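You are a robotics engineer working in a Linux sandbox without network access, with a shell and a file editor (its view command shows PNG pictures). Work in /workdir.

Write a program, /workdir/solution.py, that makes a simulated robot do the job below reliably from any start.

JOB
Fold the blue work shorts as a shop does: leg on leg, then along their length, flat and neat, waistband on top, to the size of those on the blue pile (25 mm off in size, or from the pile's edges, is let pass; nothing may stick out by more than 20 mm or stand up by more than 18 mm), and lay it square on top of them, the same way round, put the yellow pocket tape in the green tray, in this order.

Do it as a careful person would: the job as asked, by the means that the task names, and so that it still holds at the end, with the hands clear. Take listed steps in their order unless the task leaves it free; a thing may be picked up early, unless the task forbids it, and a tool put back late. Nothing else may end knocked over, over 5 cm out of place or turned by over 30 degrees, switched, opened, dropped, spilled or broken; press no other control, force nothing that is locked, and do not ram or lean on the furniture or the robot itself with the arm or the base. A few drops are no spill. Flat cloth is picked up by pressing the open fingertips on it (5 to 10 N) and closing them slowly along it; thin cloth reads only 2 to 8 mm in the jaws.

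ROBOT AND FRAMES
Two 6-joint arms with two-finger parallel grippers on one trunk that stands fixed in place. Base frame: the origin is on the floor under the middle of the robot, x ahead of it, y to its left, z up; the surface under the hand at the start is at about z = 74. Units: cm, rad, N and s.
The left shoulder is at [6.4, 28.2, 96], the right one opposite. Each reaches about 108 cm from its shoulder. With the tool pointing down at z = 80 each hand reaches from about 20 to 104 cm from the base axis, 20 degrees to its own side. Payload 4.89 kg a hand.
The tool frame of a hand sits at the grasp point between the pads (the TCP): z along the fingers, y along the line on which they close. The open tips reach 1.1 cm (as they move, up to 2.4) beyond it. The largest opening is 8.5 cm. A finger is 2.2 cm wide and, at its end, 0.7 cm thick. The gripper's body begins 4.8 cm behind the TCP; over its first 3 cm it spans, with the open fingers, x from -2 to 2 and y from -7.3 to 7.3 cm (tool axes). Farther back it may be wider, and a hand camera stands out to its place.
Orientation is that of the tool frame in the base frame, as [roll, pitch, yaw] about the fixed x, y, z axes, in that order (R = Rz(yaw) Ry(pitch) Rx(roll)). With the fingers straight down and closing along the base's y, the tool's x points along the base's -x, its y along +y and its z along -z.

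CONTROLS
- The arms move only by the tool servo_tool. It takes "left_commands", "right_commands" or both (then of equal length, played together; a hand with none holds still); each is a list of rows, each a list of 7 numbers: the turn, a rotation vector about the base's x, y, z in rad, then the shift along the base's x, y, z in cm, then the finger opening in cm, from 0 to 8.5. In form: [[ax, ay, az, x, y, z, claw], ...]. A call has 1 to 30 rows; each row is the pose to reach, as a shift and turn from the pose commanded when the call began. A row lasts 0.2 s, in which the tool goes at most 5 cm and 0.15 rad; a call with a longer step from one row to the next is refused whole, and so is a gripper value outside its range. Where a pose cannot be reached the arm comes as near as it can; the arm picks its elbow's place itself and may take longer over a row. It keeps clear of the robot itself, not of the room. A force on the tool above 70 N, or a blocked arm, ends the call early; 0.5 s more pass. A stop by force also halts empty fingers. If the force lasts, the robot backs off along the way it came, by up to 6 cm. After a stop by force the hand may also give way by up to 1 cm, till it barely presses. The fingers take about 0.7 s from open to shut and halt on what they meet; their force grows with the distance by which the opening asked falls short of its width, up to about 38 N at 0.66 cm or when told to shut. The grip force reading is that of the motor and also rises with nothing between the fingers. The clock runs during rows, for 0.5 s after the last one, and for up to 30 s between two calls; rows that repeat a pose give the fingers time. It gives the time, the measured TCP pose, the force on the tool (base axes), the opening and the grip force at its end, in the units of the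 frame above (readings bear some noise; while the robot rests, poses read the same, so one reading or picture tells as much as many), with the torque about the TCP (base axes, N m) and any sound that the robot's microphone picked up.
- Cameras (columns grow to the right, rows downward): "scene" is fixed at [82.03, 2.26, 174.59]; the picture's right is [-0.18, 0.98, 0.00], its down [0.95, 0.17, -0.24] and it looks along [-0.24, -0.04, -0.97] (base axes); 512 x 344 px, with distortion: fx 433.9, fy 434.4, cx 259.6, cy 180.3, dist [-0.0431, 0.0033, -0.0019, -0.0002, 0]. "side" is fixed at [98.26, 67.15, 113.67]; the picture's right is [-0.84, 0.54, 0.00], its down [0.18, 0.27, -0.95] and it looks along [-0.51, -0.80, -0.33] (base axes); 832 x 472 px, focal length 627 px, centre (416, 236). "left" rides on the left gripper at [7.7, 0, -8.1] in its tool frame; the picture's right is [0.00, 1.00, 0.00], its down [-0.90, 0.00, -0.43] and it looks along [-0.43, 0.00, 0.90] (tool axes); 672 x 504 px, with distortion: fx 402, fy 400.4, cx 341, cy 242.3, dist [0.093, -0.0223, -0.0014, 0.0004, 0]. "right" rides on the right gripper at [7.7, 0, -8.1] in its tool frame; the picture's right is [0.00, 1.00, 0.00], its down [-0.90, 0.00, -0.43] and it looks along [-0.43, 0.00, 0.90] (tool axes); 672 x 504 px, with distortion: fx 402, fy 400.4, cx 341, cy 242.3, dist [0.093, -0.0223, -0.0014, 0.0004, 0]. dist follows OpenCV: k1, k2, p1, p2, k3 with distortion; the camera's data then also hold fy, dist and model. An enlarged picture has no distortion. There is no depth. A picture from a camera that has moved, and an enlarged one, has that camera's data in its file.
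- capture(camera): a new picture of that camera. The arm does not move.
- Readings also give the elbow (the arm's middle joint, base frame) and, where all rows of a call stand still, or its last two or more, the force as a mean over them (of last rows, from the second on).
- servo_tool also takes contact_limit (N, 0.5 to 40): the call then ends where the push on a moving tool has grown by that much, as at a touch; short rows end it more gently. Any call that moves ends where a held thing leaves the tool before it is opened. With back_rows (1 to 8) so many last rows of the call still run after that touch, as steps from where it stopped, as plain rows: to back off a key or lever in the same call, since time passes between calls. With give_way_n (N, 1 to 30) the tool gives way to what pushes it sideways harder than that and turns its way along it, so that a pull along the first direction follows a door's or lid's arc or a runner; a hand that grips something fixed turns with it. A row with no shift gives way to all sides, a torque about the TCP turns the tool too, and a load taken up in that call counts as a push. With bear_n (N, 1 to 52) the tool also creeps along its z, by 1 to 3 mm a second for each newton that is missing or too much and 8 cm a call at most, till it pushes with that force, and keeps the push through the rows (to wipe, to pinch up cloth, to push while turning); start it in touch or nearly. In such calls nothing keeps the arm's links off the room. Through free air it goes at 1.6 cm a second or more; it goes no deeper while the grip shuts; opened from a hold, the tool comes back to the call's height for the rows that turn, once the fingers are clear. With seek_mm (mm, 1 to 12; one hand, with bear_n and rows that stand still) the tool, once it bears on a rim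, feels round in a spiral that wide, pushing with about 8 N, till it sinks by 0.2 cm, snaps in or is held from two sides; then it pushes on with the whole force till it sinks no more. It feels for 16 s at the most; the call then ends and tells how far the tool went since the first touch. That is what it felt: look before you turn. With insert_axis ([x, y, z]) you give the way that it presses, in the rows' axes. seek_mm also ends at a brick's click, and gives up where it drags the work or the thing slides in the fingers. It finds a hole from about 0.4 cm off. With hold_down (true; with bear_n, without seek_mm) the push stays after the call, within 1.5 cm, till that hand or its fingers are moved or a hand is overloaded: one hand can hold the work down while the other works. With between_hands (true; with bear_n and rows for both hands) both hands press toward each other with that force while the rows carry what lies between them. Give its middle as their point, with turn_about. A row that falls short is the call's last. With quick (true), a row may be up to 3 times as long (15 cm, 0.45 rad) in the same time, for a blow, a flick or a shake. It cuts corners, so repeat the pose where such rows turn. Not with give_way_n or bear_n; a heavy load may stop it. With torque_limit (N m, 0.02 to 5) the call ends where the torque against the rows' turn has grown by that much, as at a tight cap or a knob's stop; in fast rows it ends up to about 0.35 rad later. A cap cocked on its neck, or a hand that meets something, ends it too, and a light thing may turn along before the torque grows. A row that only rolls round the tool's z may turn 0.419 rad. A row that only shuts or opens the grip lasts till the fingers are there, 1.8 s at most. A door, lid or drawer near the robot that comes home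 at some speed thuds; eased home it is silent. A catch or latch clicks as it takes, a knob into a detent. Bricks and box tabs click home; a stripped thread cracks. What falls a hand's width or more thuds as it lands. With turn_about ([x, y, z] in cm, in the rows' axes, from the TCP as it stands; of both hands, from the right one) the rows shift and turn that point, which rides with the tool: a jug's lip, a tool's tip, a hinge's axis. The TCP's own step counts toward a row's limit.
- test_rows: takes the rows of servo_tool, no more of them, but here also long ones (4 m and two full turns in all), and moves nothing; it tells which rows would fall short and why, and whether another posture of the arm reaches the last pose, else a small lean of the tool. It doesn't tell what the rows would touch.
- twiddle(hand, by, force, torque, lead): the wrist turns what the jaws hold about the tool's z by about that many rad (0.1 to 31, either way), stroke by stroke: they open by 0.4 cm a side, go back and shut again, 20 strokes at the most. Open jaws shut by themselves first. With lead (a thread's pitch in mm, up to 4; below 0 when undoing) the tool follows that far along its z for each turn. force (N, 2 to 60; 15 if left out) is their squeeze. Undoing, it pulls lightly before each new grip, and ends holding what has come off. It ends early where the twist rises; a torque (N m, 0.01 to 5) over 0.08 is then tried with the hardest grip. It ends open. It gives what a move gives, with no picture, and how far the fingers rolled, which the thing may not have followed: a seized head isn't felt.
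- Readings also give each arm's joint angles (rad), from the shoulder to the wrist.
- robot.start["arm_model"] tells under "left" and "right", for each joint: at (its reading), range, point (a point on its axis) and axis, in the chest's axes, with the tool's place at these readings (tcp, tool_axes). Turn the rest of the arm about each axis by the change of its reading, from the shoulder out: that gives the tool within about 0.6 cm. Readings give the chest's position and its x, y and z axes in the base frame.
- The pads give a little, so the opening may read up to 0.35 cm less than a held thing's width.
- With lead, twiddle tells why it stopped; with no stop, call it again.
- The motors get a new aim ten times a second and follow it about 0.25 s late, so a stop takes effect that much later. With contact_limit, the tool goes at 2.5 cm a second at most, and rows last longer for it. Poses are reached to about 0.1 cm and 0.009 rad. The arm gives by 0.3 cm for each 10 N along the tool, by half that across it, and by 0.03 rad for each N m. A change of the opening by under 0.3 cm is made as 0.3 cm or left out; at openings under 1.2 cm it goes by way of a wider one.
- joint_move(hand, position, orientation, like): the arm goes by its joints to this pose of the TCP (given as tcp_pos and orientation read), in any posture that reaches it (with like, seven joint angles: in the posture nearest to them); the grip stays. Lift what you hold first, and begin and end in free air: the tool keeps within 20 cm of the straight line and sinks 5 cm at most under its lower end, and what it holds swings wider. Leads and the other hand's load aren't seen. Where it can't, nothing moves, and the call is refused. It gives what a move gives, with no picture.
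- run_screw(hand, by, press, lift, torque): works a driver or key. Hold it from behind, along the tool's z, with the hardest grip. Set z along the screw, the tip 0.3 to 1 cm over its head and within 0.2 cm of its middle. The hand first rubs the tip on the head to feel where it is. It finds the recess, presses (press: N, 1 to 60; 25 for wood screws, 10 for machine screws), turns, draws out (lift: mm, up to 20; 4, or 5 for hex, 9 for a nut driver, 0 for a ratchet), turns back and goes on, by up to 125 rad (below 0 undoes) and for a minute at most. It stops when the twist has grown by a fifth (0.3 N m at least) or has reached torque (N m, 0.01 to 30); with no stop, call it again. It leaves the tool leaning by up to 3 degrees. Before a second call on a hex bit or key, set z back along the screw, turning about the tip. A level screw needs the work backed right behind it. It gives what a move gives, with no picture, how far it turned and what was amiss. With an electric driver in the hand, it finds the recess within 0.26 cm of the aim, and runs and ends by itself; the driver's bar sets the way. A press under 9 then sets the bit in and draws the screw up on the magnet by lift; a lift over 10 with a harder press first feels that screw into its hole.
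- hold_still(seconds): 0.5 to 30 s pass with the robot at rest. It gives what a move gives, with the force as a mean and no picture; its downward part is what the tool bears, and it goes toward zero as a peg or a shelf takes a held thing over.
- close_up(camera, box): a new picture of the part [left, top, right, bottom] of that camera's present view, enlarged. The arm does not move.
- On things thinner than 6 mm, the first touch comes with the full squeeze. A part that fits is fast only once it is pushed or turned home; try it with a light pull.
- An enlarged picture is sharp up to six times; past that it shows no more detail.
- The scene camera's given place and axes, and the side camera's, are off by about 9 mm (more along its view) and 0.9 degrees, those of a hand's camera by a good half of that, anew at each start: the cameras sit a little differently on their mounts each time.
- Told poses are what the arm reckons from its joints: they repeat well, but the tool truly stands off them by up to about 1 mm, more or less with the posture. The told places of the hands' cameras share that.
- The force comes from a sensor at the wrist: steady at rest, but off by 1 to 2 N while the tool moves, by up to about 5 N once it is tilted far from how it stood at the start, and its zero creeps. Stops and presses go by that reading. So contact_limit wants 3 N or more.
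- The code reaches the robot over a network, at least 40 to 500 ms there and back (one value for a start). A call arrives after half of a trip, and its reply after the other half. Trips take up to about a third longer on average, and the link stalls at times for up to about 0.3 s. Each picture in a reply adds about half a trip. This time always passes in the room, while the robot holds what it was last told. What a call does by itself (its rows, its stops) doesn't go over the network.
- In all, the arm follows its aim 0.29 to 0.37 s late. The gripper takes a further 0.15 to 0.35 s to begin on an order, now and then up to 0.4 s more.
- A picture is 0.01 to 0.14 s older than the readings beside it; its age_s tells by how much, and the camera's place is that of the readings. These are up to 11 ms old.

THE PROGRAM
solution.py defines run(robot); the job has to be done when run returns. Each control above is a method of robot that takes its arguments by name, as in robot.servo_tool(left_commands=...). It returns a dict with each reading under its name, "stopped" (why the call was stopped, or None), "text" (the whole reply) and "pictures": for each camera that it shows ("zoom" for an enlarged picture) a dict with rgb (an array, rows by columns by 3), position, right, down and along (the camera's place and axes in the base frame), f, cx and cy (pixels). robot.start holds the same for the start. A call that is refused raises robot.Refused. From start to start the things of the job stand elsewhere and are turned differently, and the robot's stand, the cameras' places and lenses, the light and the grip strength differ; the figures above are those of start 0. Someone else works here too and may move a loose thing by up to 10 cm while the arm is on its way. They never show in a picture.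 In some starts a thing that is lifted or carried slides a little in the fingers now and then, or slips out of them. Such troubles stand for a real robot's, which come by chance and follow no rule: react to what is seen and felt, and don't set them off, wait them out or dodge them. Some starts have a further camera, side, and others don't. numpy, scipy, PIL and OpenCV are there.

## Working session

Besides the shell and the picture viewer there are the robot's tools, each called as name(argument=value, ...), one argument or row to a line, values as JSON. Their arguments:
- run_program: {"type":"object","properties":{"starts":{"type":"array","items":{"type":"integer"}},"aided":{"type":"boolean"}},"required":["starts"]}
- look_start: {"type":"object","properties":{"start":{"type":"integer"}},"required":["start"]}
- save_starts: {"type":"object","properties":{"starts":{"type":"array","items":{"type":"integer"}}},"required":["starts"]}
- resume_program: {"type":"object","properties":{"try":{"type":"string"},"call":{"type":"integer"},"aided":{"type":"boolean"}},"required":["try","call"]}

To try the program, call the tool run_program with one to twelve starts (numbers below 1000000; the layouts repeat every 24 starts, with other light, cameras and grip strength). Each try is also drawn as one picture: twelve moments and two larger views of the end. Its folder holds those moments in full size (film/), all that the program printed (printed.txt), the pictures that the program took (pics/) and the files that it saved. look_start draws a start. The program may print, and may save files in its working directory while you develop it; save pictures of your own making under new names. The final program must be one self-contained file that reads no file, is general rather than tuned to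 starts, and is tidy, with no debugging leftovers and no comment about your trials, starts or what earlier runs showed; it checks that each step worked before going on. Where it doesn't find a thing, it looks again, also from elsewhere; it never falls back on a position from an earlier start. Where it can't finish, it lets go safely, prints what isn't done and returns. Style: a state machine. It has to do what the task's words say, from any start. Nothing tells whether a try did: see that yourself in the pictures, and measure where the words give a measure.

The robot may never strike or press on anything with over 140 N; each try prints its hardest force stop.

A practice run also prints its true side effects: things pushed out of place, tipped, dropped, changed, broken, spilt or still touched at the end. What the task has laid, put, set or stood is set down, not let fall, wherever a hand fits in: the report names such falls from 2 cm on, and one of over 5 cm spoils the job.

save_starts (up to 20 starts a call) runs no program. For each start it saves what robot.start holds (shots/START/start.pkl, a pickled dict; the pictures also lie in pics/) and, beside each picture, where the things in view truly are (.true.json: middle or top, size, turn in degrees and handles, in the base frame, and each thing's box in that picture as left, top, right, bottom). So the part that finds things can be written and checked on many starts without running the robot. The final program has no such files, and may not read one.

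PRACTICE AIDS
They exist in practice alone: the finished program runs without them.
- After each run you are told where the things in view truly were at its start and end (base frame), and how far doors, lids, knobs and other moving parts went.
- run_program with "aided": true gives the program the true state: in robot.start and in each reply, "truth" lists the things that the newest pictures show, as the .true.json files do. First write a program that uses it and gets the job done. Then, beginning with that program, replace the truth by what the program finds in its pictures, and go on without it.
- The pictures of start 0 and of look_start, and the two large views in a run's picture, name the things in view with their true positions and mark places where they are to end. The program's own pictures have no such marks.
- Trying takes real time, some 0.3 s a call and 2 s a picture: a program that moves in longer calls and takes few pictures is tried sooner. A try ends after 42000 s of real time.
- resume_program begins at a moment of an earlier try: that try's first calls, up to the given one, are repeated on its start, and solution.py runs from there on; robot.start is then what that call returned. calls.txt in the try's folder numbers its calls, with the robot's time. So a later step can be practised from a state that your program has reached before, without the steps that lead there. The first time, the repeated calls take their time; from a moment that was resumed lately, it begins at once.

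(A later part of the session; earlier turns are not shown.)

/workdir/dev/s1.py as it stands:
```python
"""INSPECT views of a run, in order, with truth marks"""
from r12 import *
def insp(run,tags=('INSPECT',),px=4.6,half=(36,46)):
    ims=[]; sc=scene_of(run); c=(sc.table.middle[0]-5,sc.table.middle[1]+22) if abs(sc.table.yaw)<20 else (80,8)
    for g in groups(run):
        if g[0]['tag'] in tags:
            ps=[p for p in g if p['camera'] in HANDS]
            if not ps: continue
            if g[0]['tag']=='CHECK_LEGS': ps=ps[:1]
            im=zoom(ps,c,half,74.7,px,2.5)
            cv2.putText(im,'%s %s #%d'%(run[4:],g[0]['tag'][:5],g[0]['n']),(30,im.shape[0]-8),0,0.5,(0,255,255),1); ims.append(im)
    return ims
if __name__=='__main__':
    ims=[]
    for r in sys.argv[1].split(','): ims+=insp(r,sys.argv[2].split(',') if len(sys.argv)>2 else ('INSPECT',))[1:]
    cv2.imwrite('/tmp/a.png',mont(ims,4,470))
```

View /tmp/a.png

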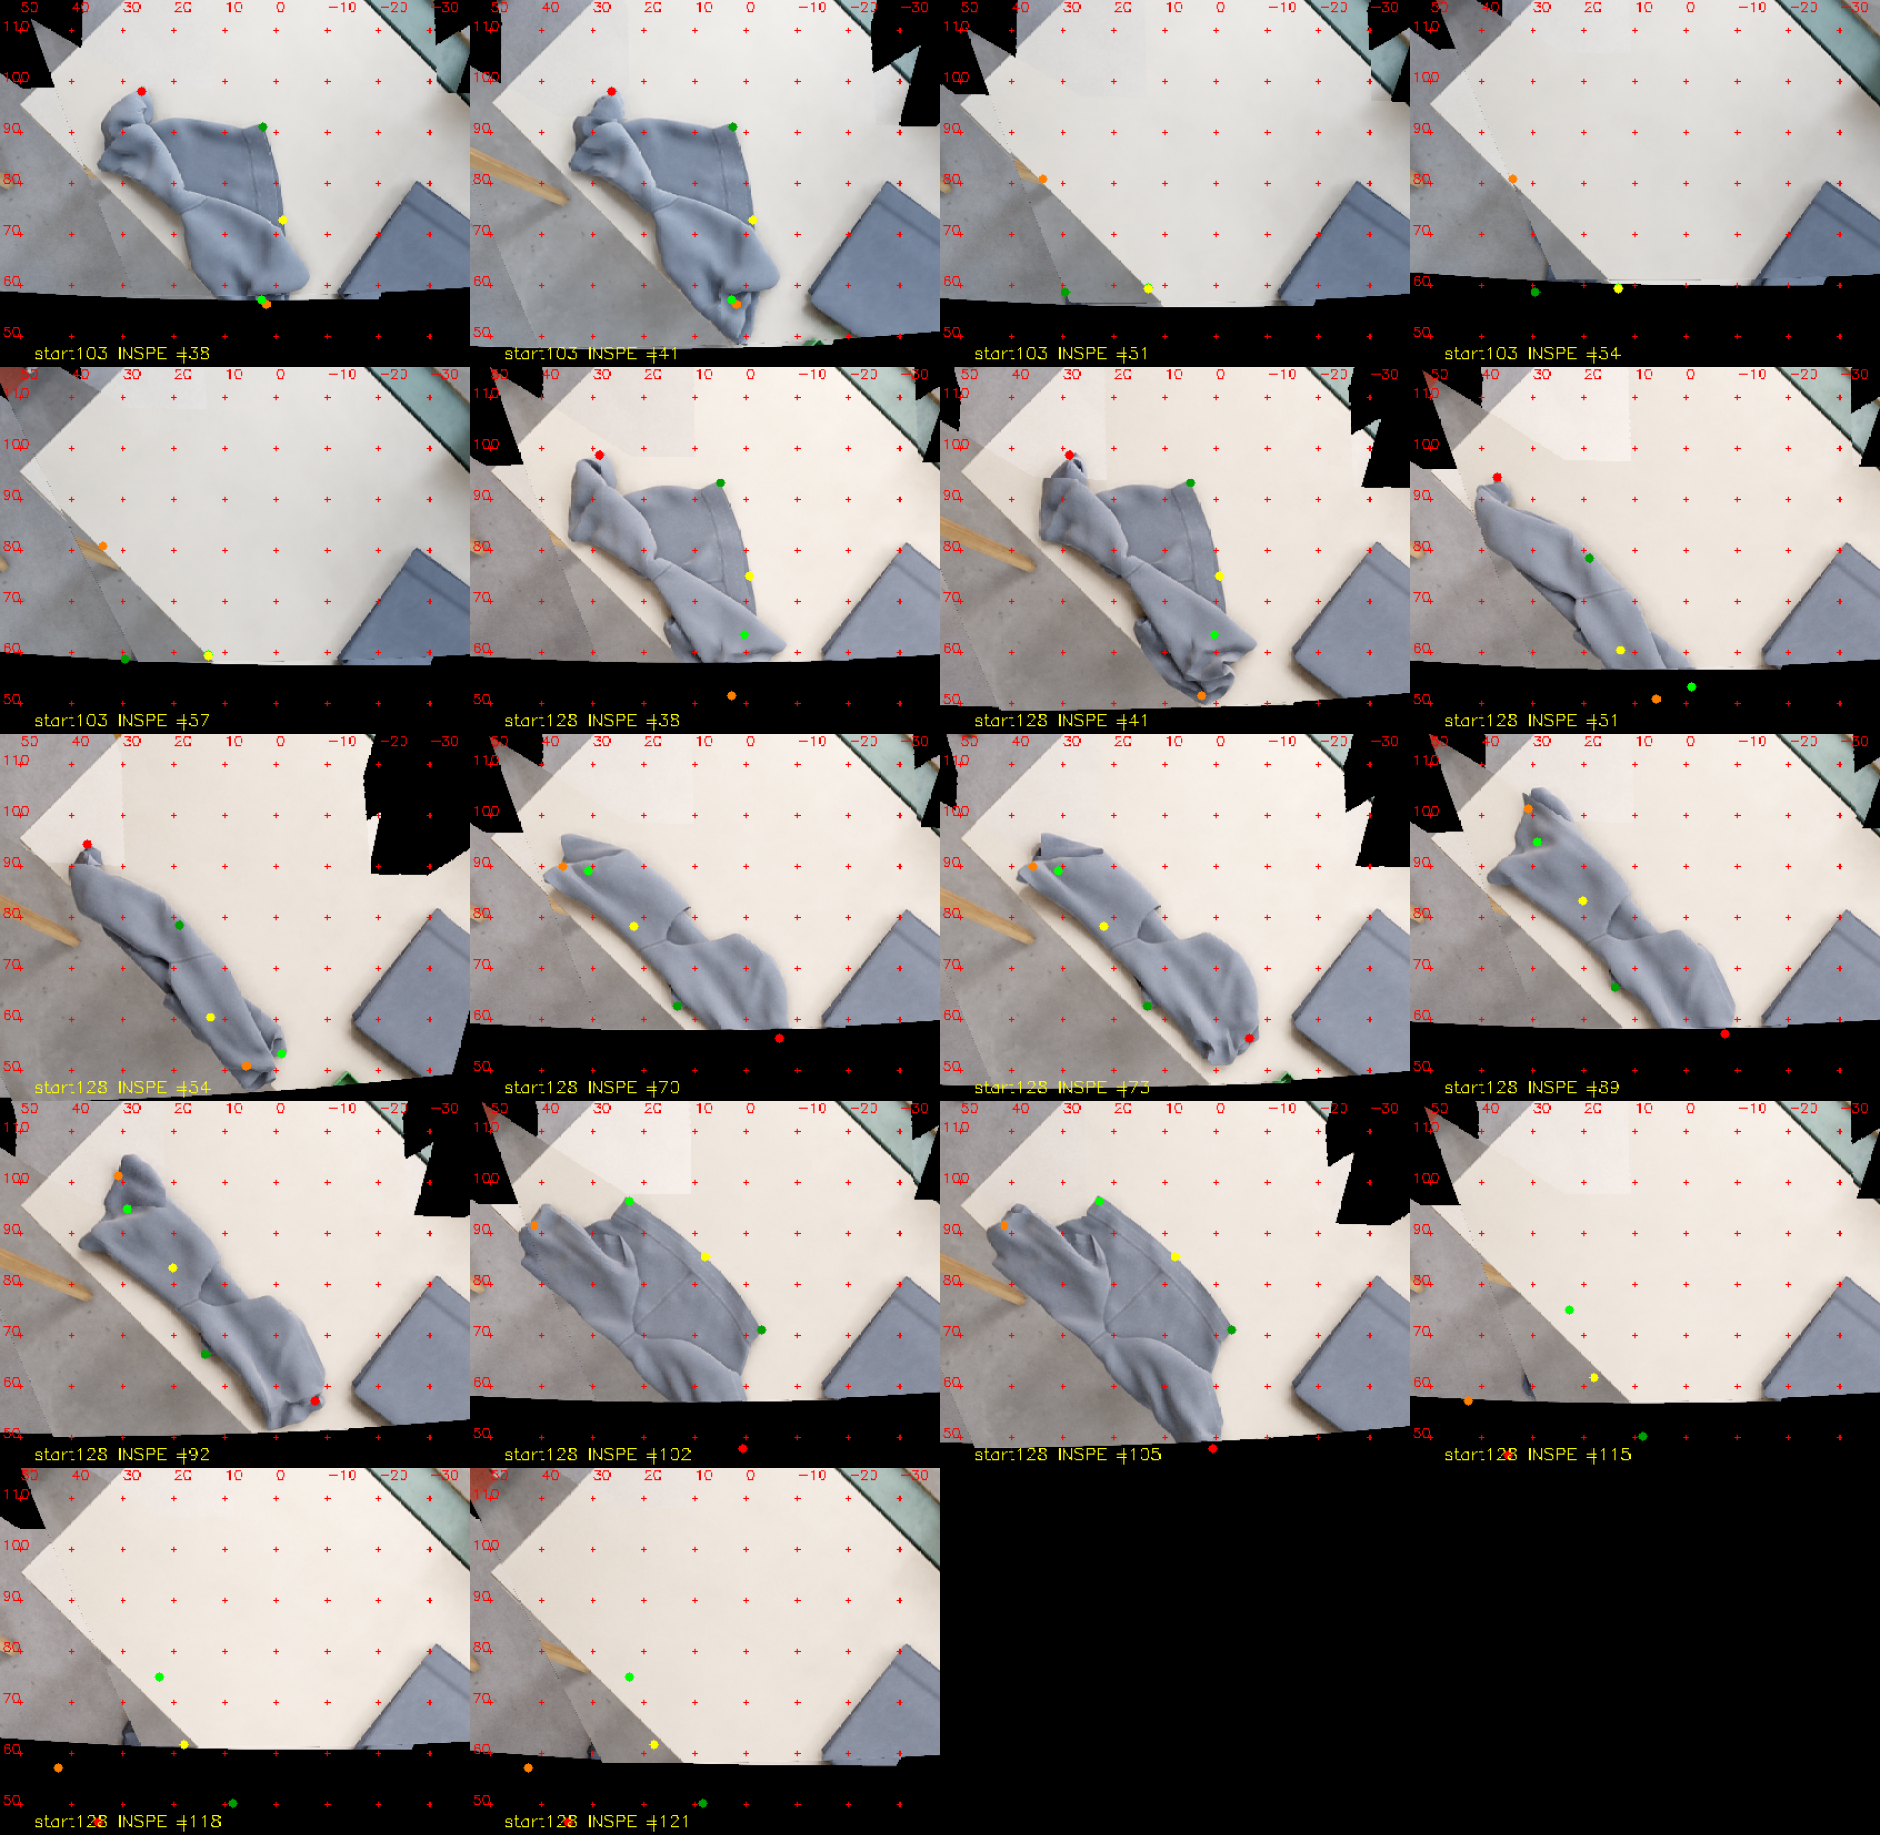

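```bash
cd /workdir/dev; for r in 102 110 125 98; do echo "--- $r"; awk '/^== /{f=($2=="LEG_ON_LEG"||$2=="LAY_DOUBLED")} f' ../runs/018_start$r/log.txt | grep -v capture | sed 's/own .*neck/neck/; s/wall [0-9]* //' | cut -c1-170; done; python3 s1.py 018_start102,018_start110,018_start125,018_start98 INSPECT,CHECK_LEGS
```

```text
--- 102
== LEG_ON_LEG
  #50 rows 9 t 104.9  L [67.1  6.9 76.6] F[ 0.  -0.1  0.9] o4.48 R [45.7 11.2 76.8] F[ 0.2 -0.6  1.7] o4.52
       neck [71.4, 6.8, 74.4] top 78.0 open 0.67
  #51 rows 17 t 109.1  L [67.3  6.9 76.8] F[ 0.4 -0.8  6. ] o0.80 R [46.  11.3 76.8] F[ 3.1 -0.8  6.4] o0.60
       neck [71.1, 6.1, 74.8] top 78.0 open 0.63
  #52 rows 2 t 110.3  L [67.   7.  80.2] F[-1.   0.2 -0.5] o0.80 R [45.6 11.2 80.4] F[ 0.9 -0.1 -0.8] o0.52
       neck [70.8, 6.8, 78.0] top 79.4 open 0.61
== LAY_DOUBLED
  #53 rows 15 t 114.2  L [ 61.6  12.4 126.6] F[-0.3 -1.3 -1.3] o0.80 R [ 50.   11.4 108.2] F[ 0.  -0.9  0.4] o0.36
       neck [69.3, 16.9, 102.7] top 127.3 open 0.16
  #56 rows 15 t 118.4  L [ 48.5 -16.4 129.5] F[-2.1  1.1 -2.3] o0.76 R [ 33.1  -7.1 116.3] F[ 1.9 -0.7  0.4] o0.36
       neck [51.1, -16.0, 103.7] top 129.3 open 0.16
  #59 rows 22 t 123.9  L [78.8 33.6 77.2] F[-4.9 -0.3  1.6] o0.68 R [56.3 30.8 77.5] F[4.2 0.6 1.9] o0.36
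       neck [69.6, 13.6, 74.4] top 79.3 open 0.4
  #60 rows 7 t 126.1  L [78.8 36.7 82.4] F[0.  0.3 1.5] o2.56 R [54.4 32.4 83.3] F[-0.2  0.8  0.3] o2.56
       neck [69.6, 13.6, 74.4] top 79.3 open 0.41
doubled [81. 34.] 5.0 C [-13.1, 19.3, 74.4] W [-8.9, 18.1, 74.1] [-9.5, 13.7, 74.1] H [-41.2, 21.5, 75.7] [-45.2, 25.5, 75.2] top 79.3 box [[-44.8, 2.0], [-44.9, 26.1], [
== LEG_ON_LEG
  #112 rows 9 t 236.1  L [75.4 15.9 76.7] F[-0.1  0.3  0.1] o4.56 R [52.  15.5 76.8] F[ 0.1 -0.2  1.6] o4.56
       neck [78.4, 14.2, 74.3] top 77.6 open 0.69
  #113 rows 17 t 240.2  L [75.6 15.9 76.8] F[-0.6  1.6  7.4] o0.80 R [52.2 15.4 76.9] F[ 1.3 -2.8  8.2] o0.36
       neck [78.3, 15.3, 74.2] top 77.7 open 0.66
  #114 rows 2 t 241.4  L [75.2 15.8 80.3] F[-0.4  0.6 -0.6] o0.76 R [51.9 15.4 80.4] F[ 0.7 -0.5 -0.4] o0.32
       neck [77.9, 15.0, 77.0] top 79.8 open 0.64
== LAY_DOUBLED
  #115 rows 15 t 245.3  L [ 69.1  16.9 127.9] F[-0.1 -1.1 -1.7] o0.76 R [ 56.7  15.8 108.1] F[-0.4 -0.8 -0.5] o0.32
       neck [73.5, 17.1, 126.0] top 128.7 open 0.18
  #118 rows 16 t 249.6  L [ 49.7 -14.6 130.4] F[-1.   0.4 -1.2] o0.76 R [ 33.1  -4.6 116.3] F[ 0.6 -0.5  0. ] o0.32
       neck [52.6, -16.7, 127.2] top 129.9 open 0.16
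  #121 rows 21 t 254.8  L [78.7 33.5 77.2] F[-1.5  0.2  0.9] o0.68 R [54.6 30.8 77.7] F[-0.4  1.3  4.6] o0.32
       neck [80.4, 29.8, 75.0] top 78.7 open 0.44
  #122 rows 7 t 257.1  L [78.6 36.7 82.4] F[0.1 0.2 0.3] o2.56 R [52.9 32.3 83.4] F[-0.2  0.1  0.3] o2.64
       neck [80.1, 28.8, 74.7] top 78.5 open 0.45
doubled [81. 34.] 5.0 C [-1.3, 5.1, 74.7] W [-6.5, 15.8, 74.2] [-13.0, 20.1, 75.0] H [-51.3, 24.6, 76.5] [-46.5, 17.5, 74.4] top 78.5 box [[-45.5, 1.4], [-51.8, 26.0], [-
--- 110
== LEG_ON_LEG
  #48 rows 9 t 129.4  L [68.8 20.2 76.8] F[0.  0.7 2.8] o4.47 R [88.8 12.3 76.9] F[ 0.4 -0.5  1.4] o4.47
       neck [93.2, 11.1, 74.5] top 78.2 open 0.65
  #49 rows 17 t 133.7  L [69.1 20.2 77. ] F[1.8 0.1 6.3] o0.60 R [89.1 12.4 76.9] F[0.3 1.7 7. ] o0.60
       neck [92.7, 11.2, 76.0] top 78.7 open 0.64
  #50 rows 2 t 135.5  L [68.7 20.3 80.4] F[ 1.4  0.4 -1.1] o0.20 R [88.8 12.2 80.4] F[0.5 0.  0.3] o0.55
       neck [92.5, 11.2, 79.3] top 79.6 open 0.63
== LAY_DOUBLED
  #51 rows 15 t 139.7  L [ 66.9  20.2 108. ] F[-0.4  1.9  1.5] o0.20 R [ 78.8  18.9 127. ] F[ 1.8 -0.9 -1. ] o0.55
       neck [82.9, 18.4, 128.1] top 128.1 open 0.11
  #54 rows 18 t 145.6  L [ 37.4  27.1 116.5] F[ 2.6 -0.9 -4.1] o0.20 R [ 36.6   8.8 129.8] F[ 1.4  0.7 -2.5] o0.55
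       neck [36.7, 5.4, 128.5] top 128.9 open 0.14
  #57 rows 21 t 151.3  L [88.1 26.  77.6] F[ 2.8 -1.6 -2.4] o0.20 R [98.2  6.5 77.6] F[0.9 0.  2.7] o0.55
       neck [101.2, 4.3, 76.7] top 78.3 open 0.48
  #58 rows 7 t 153.7  L [89.3 27.8 83.5] F[ 1.6 -1.5 -2.3] o2.60 R [94.8  6.1 82.3] F[1.6 0.2 1.5] o2.65
       neck [103.0, 5.3, 75.8] top 77.8 open 0.49
doubled [103.   6.] -55.0 C [0.6, 0.4, 75.8] W [-1.2, 18.7, 76.2] [2.7, 16.9, 74.7] H [-42.5, 31.5, 71.9] [-47.8, 25.2, 76.1] top 77.8 box [[-42.7, 32.0], [2.5, 17.4], [0
--- 125
== LEG_ON_LEG
  #68 rows 9 t 158.9  L [93.3 15.2 76.7] F[-0.7 -0.6 -0.4] o4.47 R [70.8 14.4 76.7] F[-0.4  0.3  0.5] o4.52
       neck [96.6, 16.9, 74.4] top 77.9 open 0.69
  #69 rows 17 t 163.2  L [93.5 15.2 76.9] F[ 0.3 -1.3  6.1] o0.67 R [71.2 14.4 76.7] F[0.2 0.  6.3] o0.43
       neck [96.8, 15.5, 75.1] top 77.9 open 0.66
  #70 rows 3 t 164.8  L [93.2 15.2 80.3] F[-1.6 -1.1 -1. ] o0.61 R [70.7 14.2 80.3] F[ 0.6  0.6 -1.2] o0.43
       neck [96.5, 15.7, 78.4] top 79.6 open 0.64
== LAY_DOUBLED
  #71 rows 15 t 168.8  L [ 87.5  15.7 127.4] F[-1.7 -2.  -7.1] o0.61 R [ 75.3  14.7 108.2] F[-0.5  1.6  0.2] o0.43
       neck [91.3, 16.2, 128.2] top 128.9 open 0.1
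  #74 rows 20 t 174.7  L [ 63.9 -30.2 129.5] F[-2.7  2.4 -5.1] o0.52 R [ 49.2 -19.5 115.9] F[ 1.2 -0.4  1. ] o0.41
       neck [67.4, -32.4, 129.8] top 130.7 open 0.12
  #77 rows 21 t 181.0  L [102.2  21.8  77.3] F[-7.   0.3 -1. ] o0.52 R [78.7 20.9 77.3] F[6.1 1.1 1.3] o0.43
       neck [105.7, 20.0, 76.4] top 77.6 open 0.46
  #78 rows 9 t 183.7  L [101.6  25.2  82.3] F[ 1.5  0.3 -1.7] o2.61 R [75.8 21.9 80.7] F[-1.1  1.3  0.1] o2.64
     ! right hand out of reach, approached as far as the arm can: row 9 (row 9: the arm would meet the other arm; short by 1.3 cm and 0.122 rad)
       neck [106.1, 20.4, 74.2] top 77.5 open 0.47
doubled [105.  22.] 0.0 C [1.1, 1.6, 74.2] W [1.0, 18.0, 75.6] [-0.3, 19.1, 74.7] H [-43.5, 23.4, 74.1] [-45.9, 29.0, 76.0] top 77.5 box [[-43.9, 3.7], [-45.5, 29.4], [1.
--- 98
== LEG_ON_LEG
  #58 rows 9 t 129.7  L [93.  18.6 76.7] F[-0.6 -0.1  0.4] o4.56 R [71.  21.  76.7] F[ 0.1 -0.5  0.6] o4.56
       neck [97.4, 18.6, 74.4] top 76.8 open 0.71
  #59 rows 17 t 134.0  L [93.1 18.5 76.8] F[ 1.  -0.7  6.5] o0.72 R [71.4 21.  76.8] F[ 2.1 -1.   7.9] o0.32
       neck [97.3, 18.1, 75.3] top 76.8 open 0.67
  #60 rows 3 t 135.5  L [92.8 18.6 80.2] F[-1.1 -0.3 -0.6] o0.60 R [71.  21.  80.3] F[ 1.4 -0.5 -0.9] o0.28
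       neck [96.8, 18.6, 78.4] top 79.6 open 0.65
== LAY_DOUBLED
  #61 rows 15 t 139.6  L [ 87.   22.3 126.8] F[ 1.   0.8 -2.5] o0.52 R [ 75.2  21.3 108.1] F[ 0.2 -3.   2.7] o0.28
       neck [90.9, 23.5, 128.4] top 129.0 open 0.11
  #64 rows 19 t 145.3  L [ 61.3 -21.6 129.5] F[-1.4  2.1 -4.7] o0.52 R [ 45.9 -12.2 116.2] F[ 3.  -2.6  2.7] o0.28
       neck [65.5, -23.1, 129.6] top 130.4 open 0.12
  #67 rows 23 t 151.7  L [94.8 33.5 77.2] F[-8.8 -2.  -0.5] o0.52 R [71.4 30.4 77.7] F[ 8.  -0.2  9.6] o0.28
       neck [98.7, 32.4, 75.2] top 77.8 open 0.38
  #68 rows 9 t 154.4  L [95.  36.8 82.3] F[ 1.7  0.1 -1.9] o2.60 R [67.5 31.  81.5] F[-0.5 -2.5  1.9] o2.60
       neck [98.4, 32.3, 74.1] top 77.3 open 0.39
doubled [97. 34.] 5.0 C [1.2, 1.8, 74.1] W [-1.3, 18.0, 76.1] [-1.1, 19.4, 74.5] H [-36.6, 23.8, 63.9] [-41.6, 23.9, 63.5] top 77.3 box [[-39.6, 0.7], [-42.9, 23.7], [-1.
```

View /tmp/a.png

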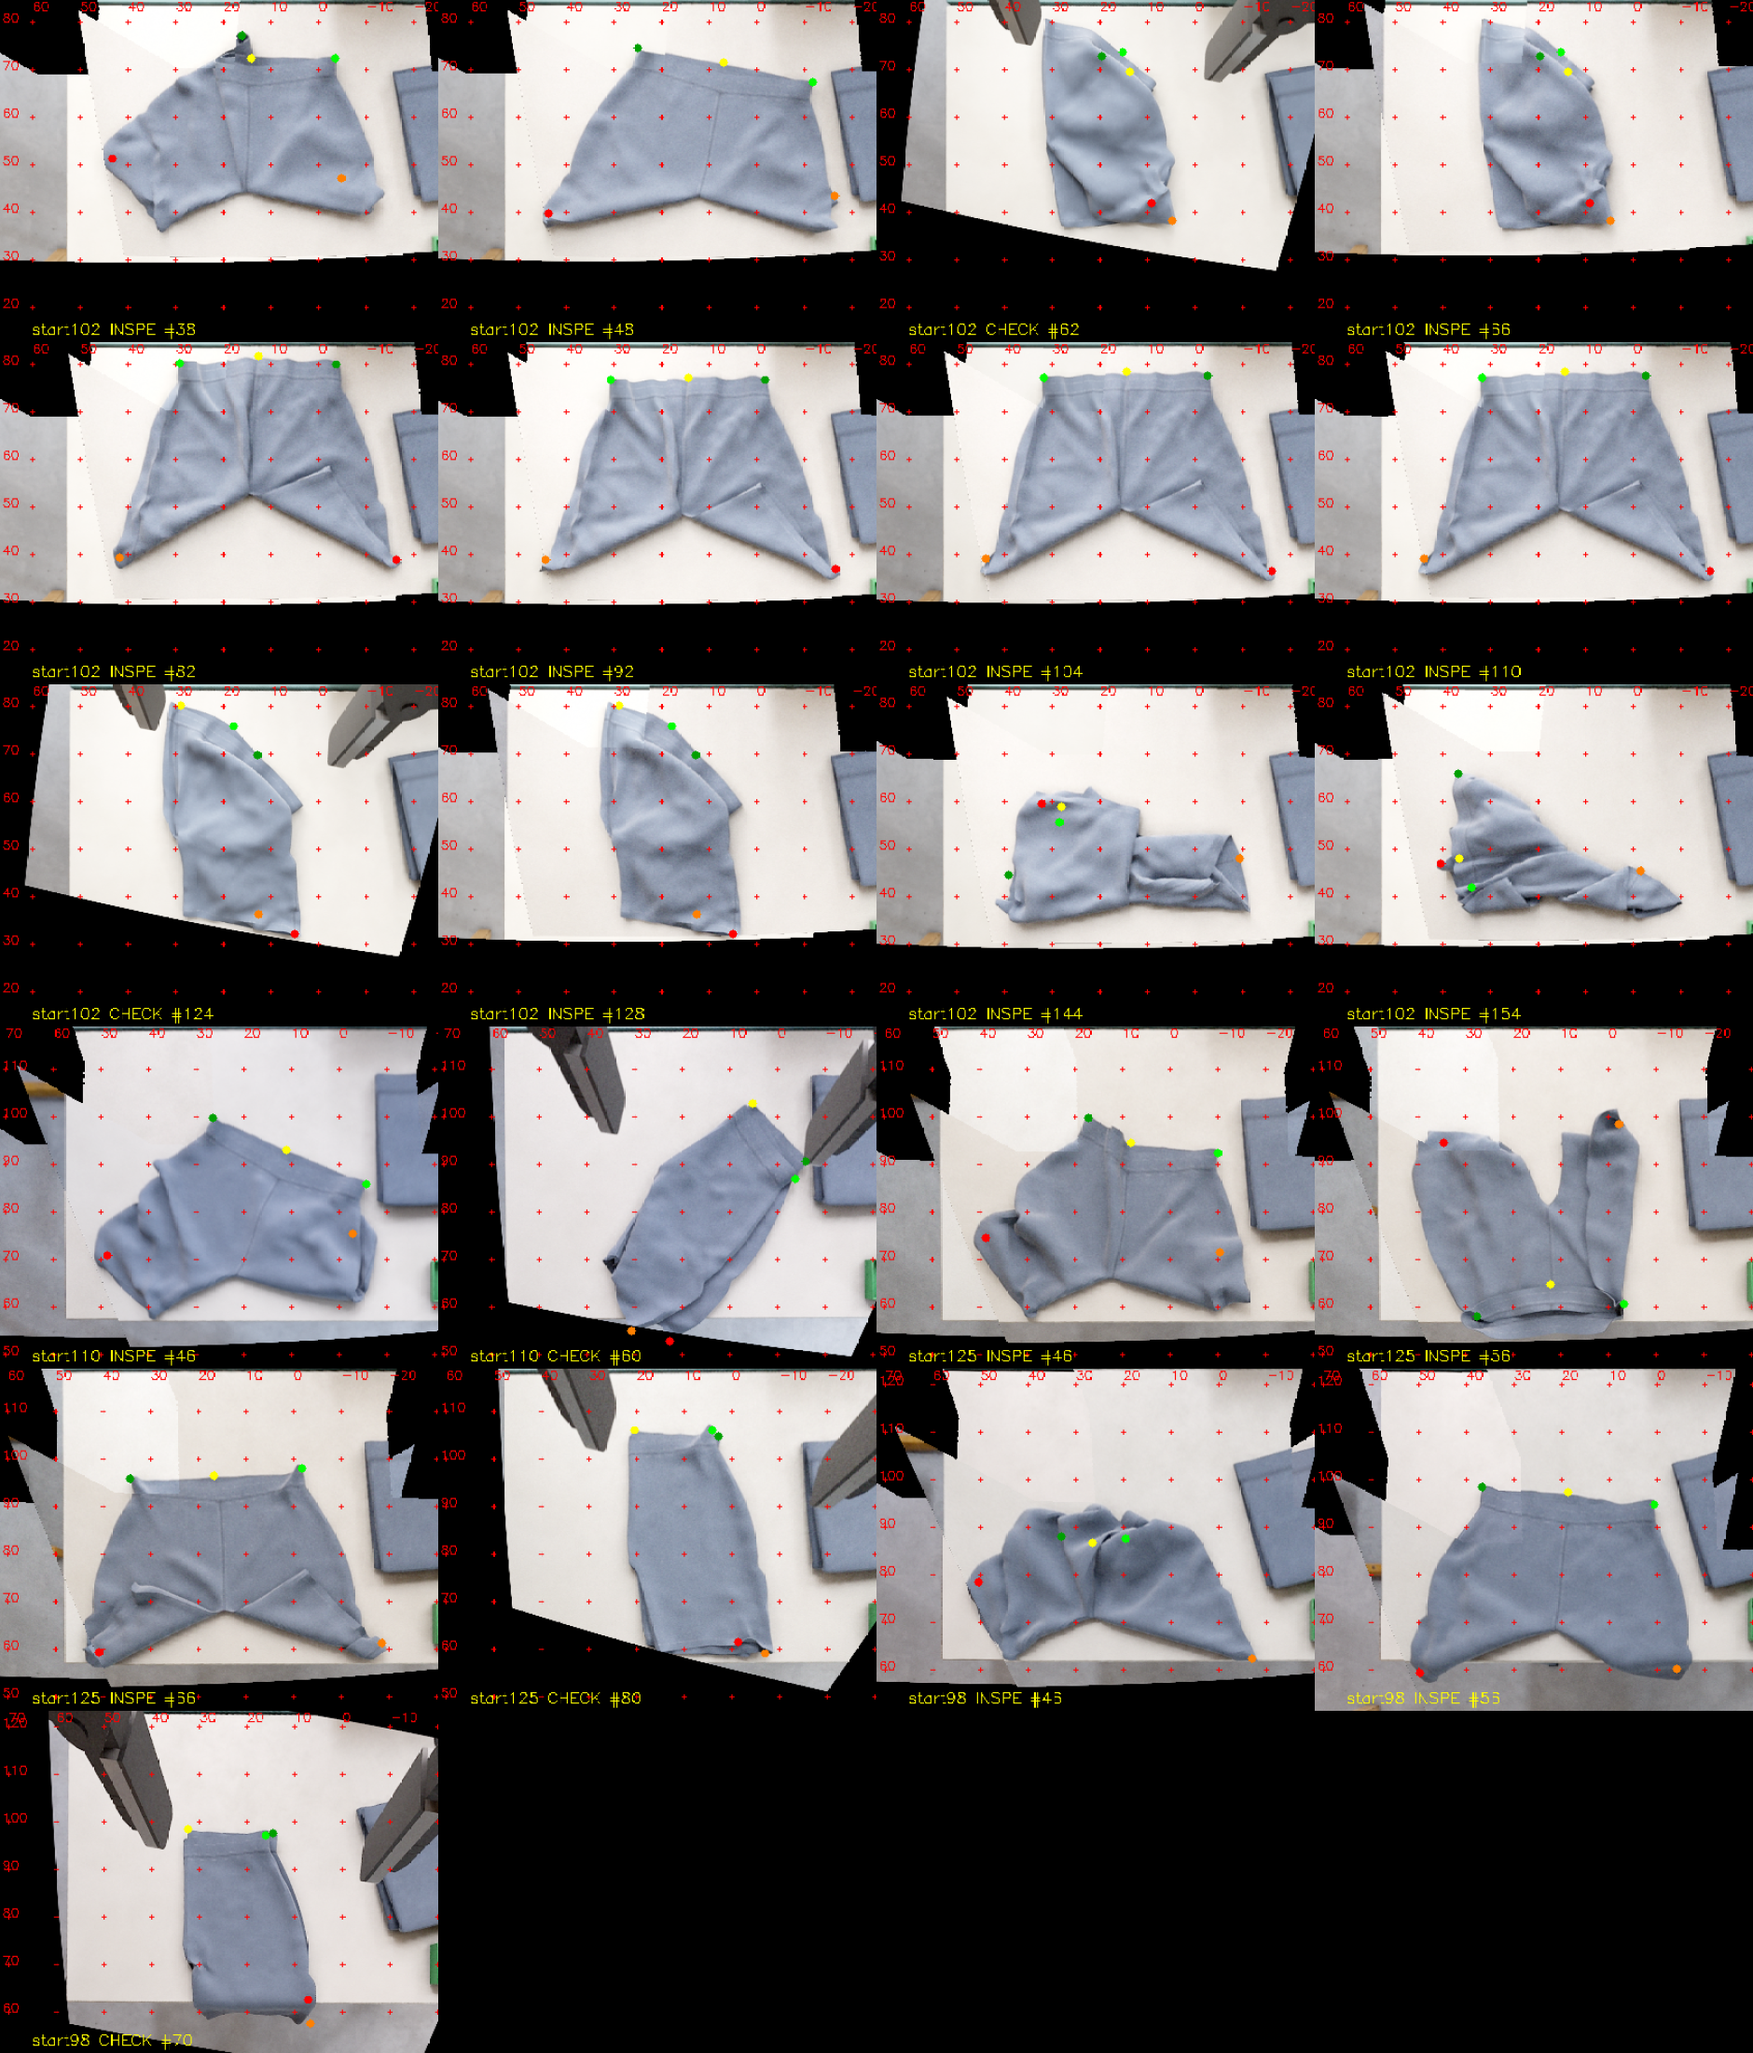

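```bash
cd /workdir/dev; cat s15.py; python3 s15.py 2>&1 | cut -c1-220; grep -n "opening=\|rows=1[0-9]\|bear_n" job_e1[0-5].py | cut -c1-200 | head -40
```

```text
import re,glob,ast,numpy as np
np.set_printoptions(precision=1,suppress=True)
def rows(block):
    out=[]
    for l in block:
        m=re.match(r'\s+#(\d+) rows (\d+)',l)
        if m:
            d={'n':int(m[1]),'rows':int(m[2])}
            for h,p,f,o in re.findall(r'([LR]) \[([^\]]*)\] F\[([^\]]*)\] o([\d.]+)',l): d[h]=(np.array(p.split(),float),np.array(f.split(),float),float(o))
            out.append(d)
        m=re.match(r'\s+own (.*) neck (\[.*\]) top ([\d.]+)',l)
        if m and out: out[-1]['own']=np.array(ast.literal_eval(m[1])); out[-1]['C']=np.array(ast.literal_eval(m[2])); out[-1]['top']=float(m[3])
    return out
def blocks(f):
    B=[]
    for l in open(f):
        if l.startswith('== '): B.append((l[3:].strip(),[]))
        elif B: B[-1][1].append(l)
    return B
if __name__=='__main__':
  for f in sorted(glob.glob('/workdir/runs/0*/log.txt')):
    B=blocks(f)
    for k,(t,b) in enumerate(B[:-1]):
        if t!='LEG_ON_LEG' or B[k+1][0]!='LAY_DOUBLED': continue
        R=[r for r in rows(b) if 'C' in r and 'L' in r and 'R' in r]; N=[r for r in rows(B[k+1][1]) if 'C' in r and 'L' in r and 'R' in r]
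        if len(R)<3 or not N: continue
        pre,cl,lift=R[-3:]; h=min('LR',key=lambda h:np.linalg.norm(cl[h][0]-cl['C'])); o='R' if h=='L' else 'L'
        a=cl[h][0][:2]-cl[o][0][:2]; a/=np.linalg.norm(a); bb=np.array([a[1],-a[0]]); d=pre['C'][:2]-cl[h][0][:2]
        side='H0left' if (pre['own'][0][:2]-pre['own'][1][:2])@bb<0 else 'H1left'
        print(f[14:-8].ljust(13),cl['n'],h,side,'C ahead %.1f side %.1f z %.1f -> %.1f'%(d@a,d@bb,pre['C'][2],cl['C'][2]),'open %.2f %.2f %.2f'%(cl[h][2],lift[h][2],N[-1][h][2]),'crotch %.2f'%lift[o][2],'C from hand',['%.0f'%np.linalg.norm(r['C']-r[h][0]) for r in N], 'W gap %.1f'%np.linalg.norm(N[-1]['own'][2]-N[-1]['C']))
015_start50   70 L H0left C ahead 1.9 side -1.3 z 74.3 -> 74.1 open 0.56 0.52 2.60 crotch 0.64 C from hand ['4', '4', '4', '10'] W gap 14.6
015_start73   156 L H0left C ahead 2.7 side -0.8 z 74.1 -> 75.5 open 0.60 0.48 2.56 crotch 0.40 C from hand ['3', '3', '3', '8'] W gap 17.0
015_start73   167 L H1left C ahead 2.3 side -2.6 z 74.3 -> 74.2 open 0.84 0.80 2.64 crotch 0.48 C from hand ['4', '4', '4', '8'] W gap 14.1
016_start40   69 L H0left C ahead 1.9 side -1.0 z 74.2 -> 75.0 open 0.72 0.63 2.64 crotch 0.72 C from hand ['3', '3', '3', '6'] W gap 16.7
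016_start40   88 L H1left C ahead 2.5 side -2.2 z 74.2 -> 74.2 open 0.75 0.75 2.61 crotch 0.48 C from hand ['5', '5', '5', '7'] W gap 12.8
016_start40   136 L H0left C ahead -6.8 side -0.1 z 74.1 -> 74.2 open 0.69 0.39 2.61 crotch 0.39 C from hand ['25', '23', '23', '26'] W gap 7.5
017_start101  75 L H0left C ahead 2.1 side 0.0 z 74.2 -> 75.7 open 0.80 0.76 0.72 crotch 0.40 C from hand ['26', '25', '23'] W gap 7.8
017_start107  58 L H0left C ahead 1.8 side 0.2 z 74.4 -> 75.4 open 0.75 0.71 2.65 crotch 0.48 C from hand ['26', '25', '26', '30'] W gap 6.5
017_start107  102 L H1left C ahead 1.2 side -1.6 z 74.2 -> 74.8 open 0.44 0.44 2.65 crotch 0.41 C from hand ['2', '3', '2', '8'] W gap 18.0
017_start109  97 L H1left C ahead 1.6 side -0.4 z 74.2 -> 75.2 open 0.48 0.48 2.63 crotch 0.44 C from hand ['2', '2', '2', '7'] W gap 17.5
017_start96   85 L H0left C ahead 1.9 side -0.3 z 74.6 -> 75.4 open 0.92 0.92 2.64 crotch 0.36 C from hand ['2', '3', '3', '5'] W gap 17.6
017_start99   59 L H0left C ahead 2.0 side -1.0 z 74.2 -> 75.2 open 0.65 0.49 2.55 crotch 0.57 C from hand ['3', '3', '3', '9'] W gap 17.0
018_start102  51 L H0left C ahead 4.0 side -0.7 z 74.4 -> 74.8 open 0.80 0.80 2.56 crotch 0.52 C from hand ['26', '26', '22', '26'] W gap 4.4
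018_start102  113 L H1left C ahead 2.8 side 1.8 z 74.3 -> 74.2 open 0.80 0.76 2.56 crotch 0.32 C from hand ['5', '5', '5', '11'] W gap 11.9
018_start110  49 R H0left C ahead 4.3 side -0.3 z 74.5 -> 76.0 open 0.60 0.55 2.65 crotch 0.20 C from hand ['4', '4', '4', '10'] W gap 18.4
018_start125  69 L H0left C ahead 3.2 side -1.6 z 74.4 -> 75.1 open 0.67 0.61 2.61 crotch 0.43 C from hand ['4', '4', '4', '10'] W gap 16.5
018_start98   59 L H0left C ahead 4.3 side -0.6 z 74.4 -> 75.3 open 0.72 0.60 2.60 crotch 0.28 C from hand ['4', '4', '5', '10'] W gap 16.5
job_e11.py:182:    def pinch_options(self, hand, xy, yaw, slack=0, height=0.0, opening=4.5, leans=(0,)):
job_e11.py:215:        self.body.move().wait(poses, 3).wait(poses, 6, grip=0.0).wait(poses, 3).run(bear_n=7.0)
job_e11.py:230:    def let_go(self, move, hands, opening=3.0):
job_e11.py:678:                                           height=0.3, opening=6.0, leans=(-20, -10, 0, 10, 20))
job_e12.py:210:    def pinch_options(self, hand, xy, yaw, slack=0, height=0.0, opening=4.5, leans=(0,)):
job_e12.py:244:        self.body.move().wait(poses, 3).wait(poses, 6, grip=0.0).wait(poses, 3).run(bear_n=7.0)
job_e12.py:260:    def let_go(self, move, hands, opening=3.0):
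job_e12.py:269:        self.body.move().wait(HANDS, 2).wait(HANDS, 5, grip=5.5).wait(HANDS, 2).run(bear_n=4.0)
job_e12.py:770:                                           height=0.3, opening=6.0, leans=(-20, -10, 0, 10, 20))
job_e13.py:217:    def pinch_options(self, hand, xy, yaw, slack=0, height=0.0, opening=4.5, leans=(0,)):
job_e13.py:251:        self.body.move().wait(poses, 3).wait(poses, rows, grip=0.0).wait(poses, 4).run(bear_n=7.0)
job_e13.py:267:    def let_go(self, move, hands, opening=3.0):
job_e13.py:276:        self.body.move().wait(HANDS, 2).wait(HANDS, 5, grip=5.5).wait(HANDS, 2).run(bear_n=4.0)
job_e13.py:285:        self.body.move().wait([hand], 7).run(bear_n=6.0)
job_e13.py:802:                self.pinch(pinches, rows=10)
job_e13.py:843:                                           height=0.3, opening=6.0, leans=(-20, -10, 0, 10, 20))
job_e13.py:846:        self.pinch(pinches, rows=10)
job_e13.py:910:        self.pinch(pinches, rows=10)
job_e14.py:224:    def pinch_options(self, hand, xy, yaw, slack=0, height=0.0, opening=4.5, leans=(0,)):
job_e14.py:258:        self.body.move().wait(poses, 3).wait(poses, rows, grip=0.0).wait(poses, 4).run(bear_n=7.0)
job_e14.py:274:    def let_go(self, move, hands, opening=3.0):
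job_e14.py:784:                self.pinch(pinches, rows=10)
job_e14.py:829:                                           height=0.3, opening=6.0, leans=self.LEANS)
job_e14.py:832:        self.pinch(pinches, rows=10)
job_e15.py:224:    def pinch_options(self, hand, xy, yaw, slack=0, height=0.0, opening=4.5, leans=(0,)):
job_e15.py:258:        self.body.move().wait(poses, 3).wait(poses, rows, grip=0.0).wait(poses, 4).run(bear_n=7.0)
job_e15.py:274:    def let_go(self, move, hands, opening=3.0):
job_e15.py:790:                self.pinch(pinches, rows=10)
job_e15.py:828:                                           height=0.3, opening=6.0, leans=self.LEANS)
job_e15.py:831:        self.pinch(pinches, rows=10)
```

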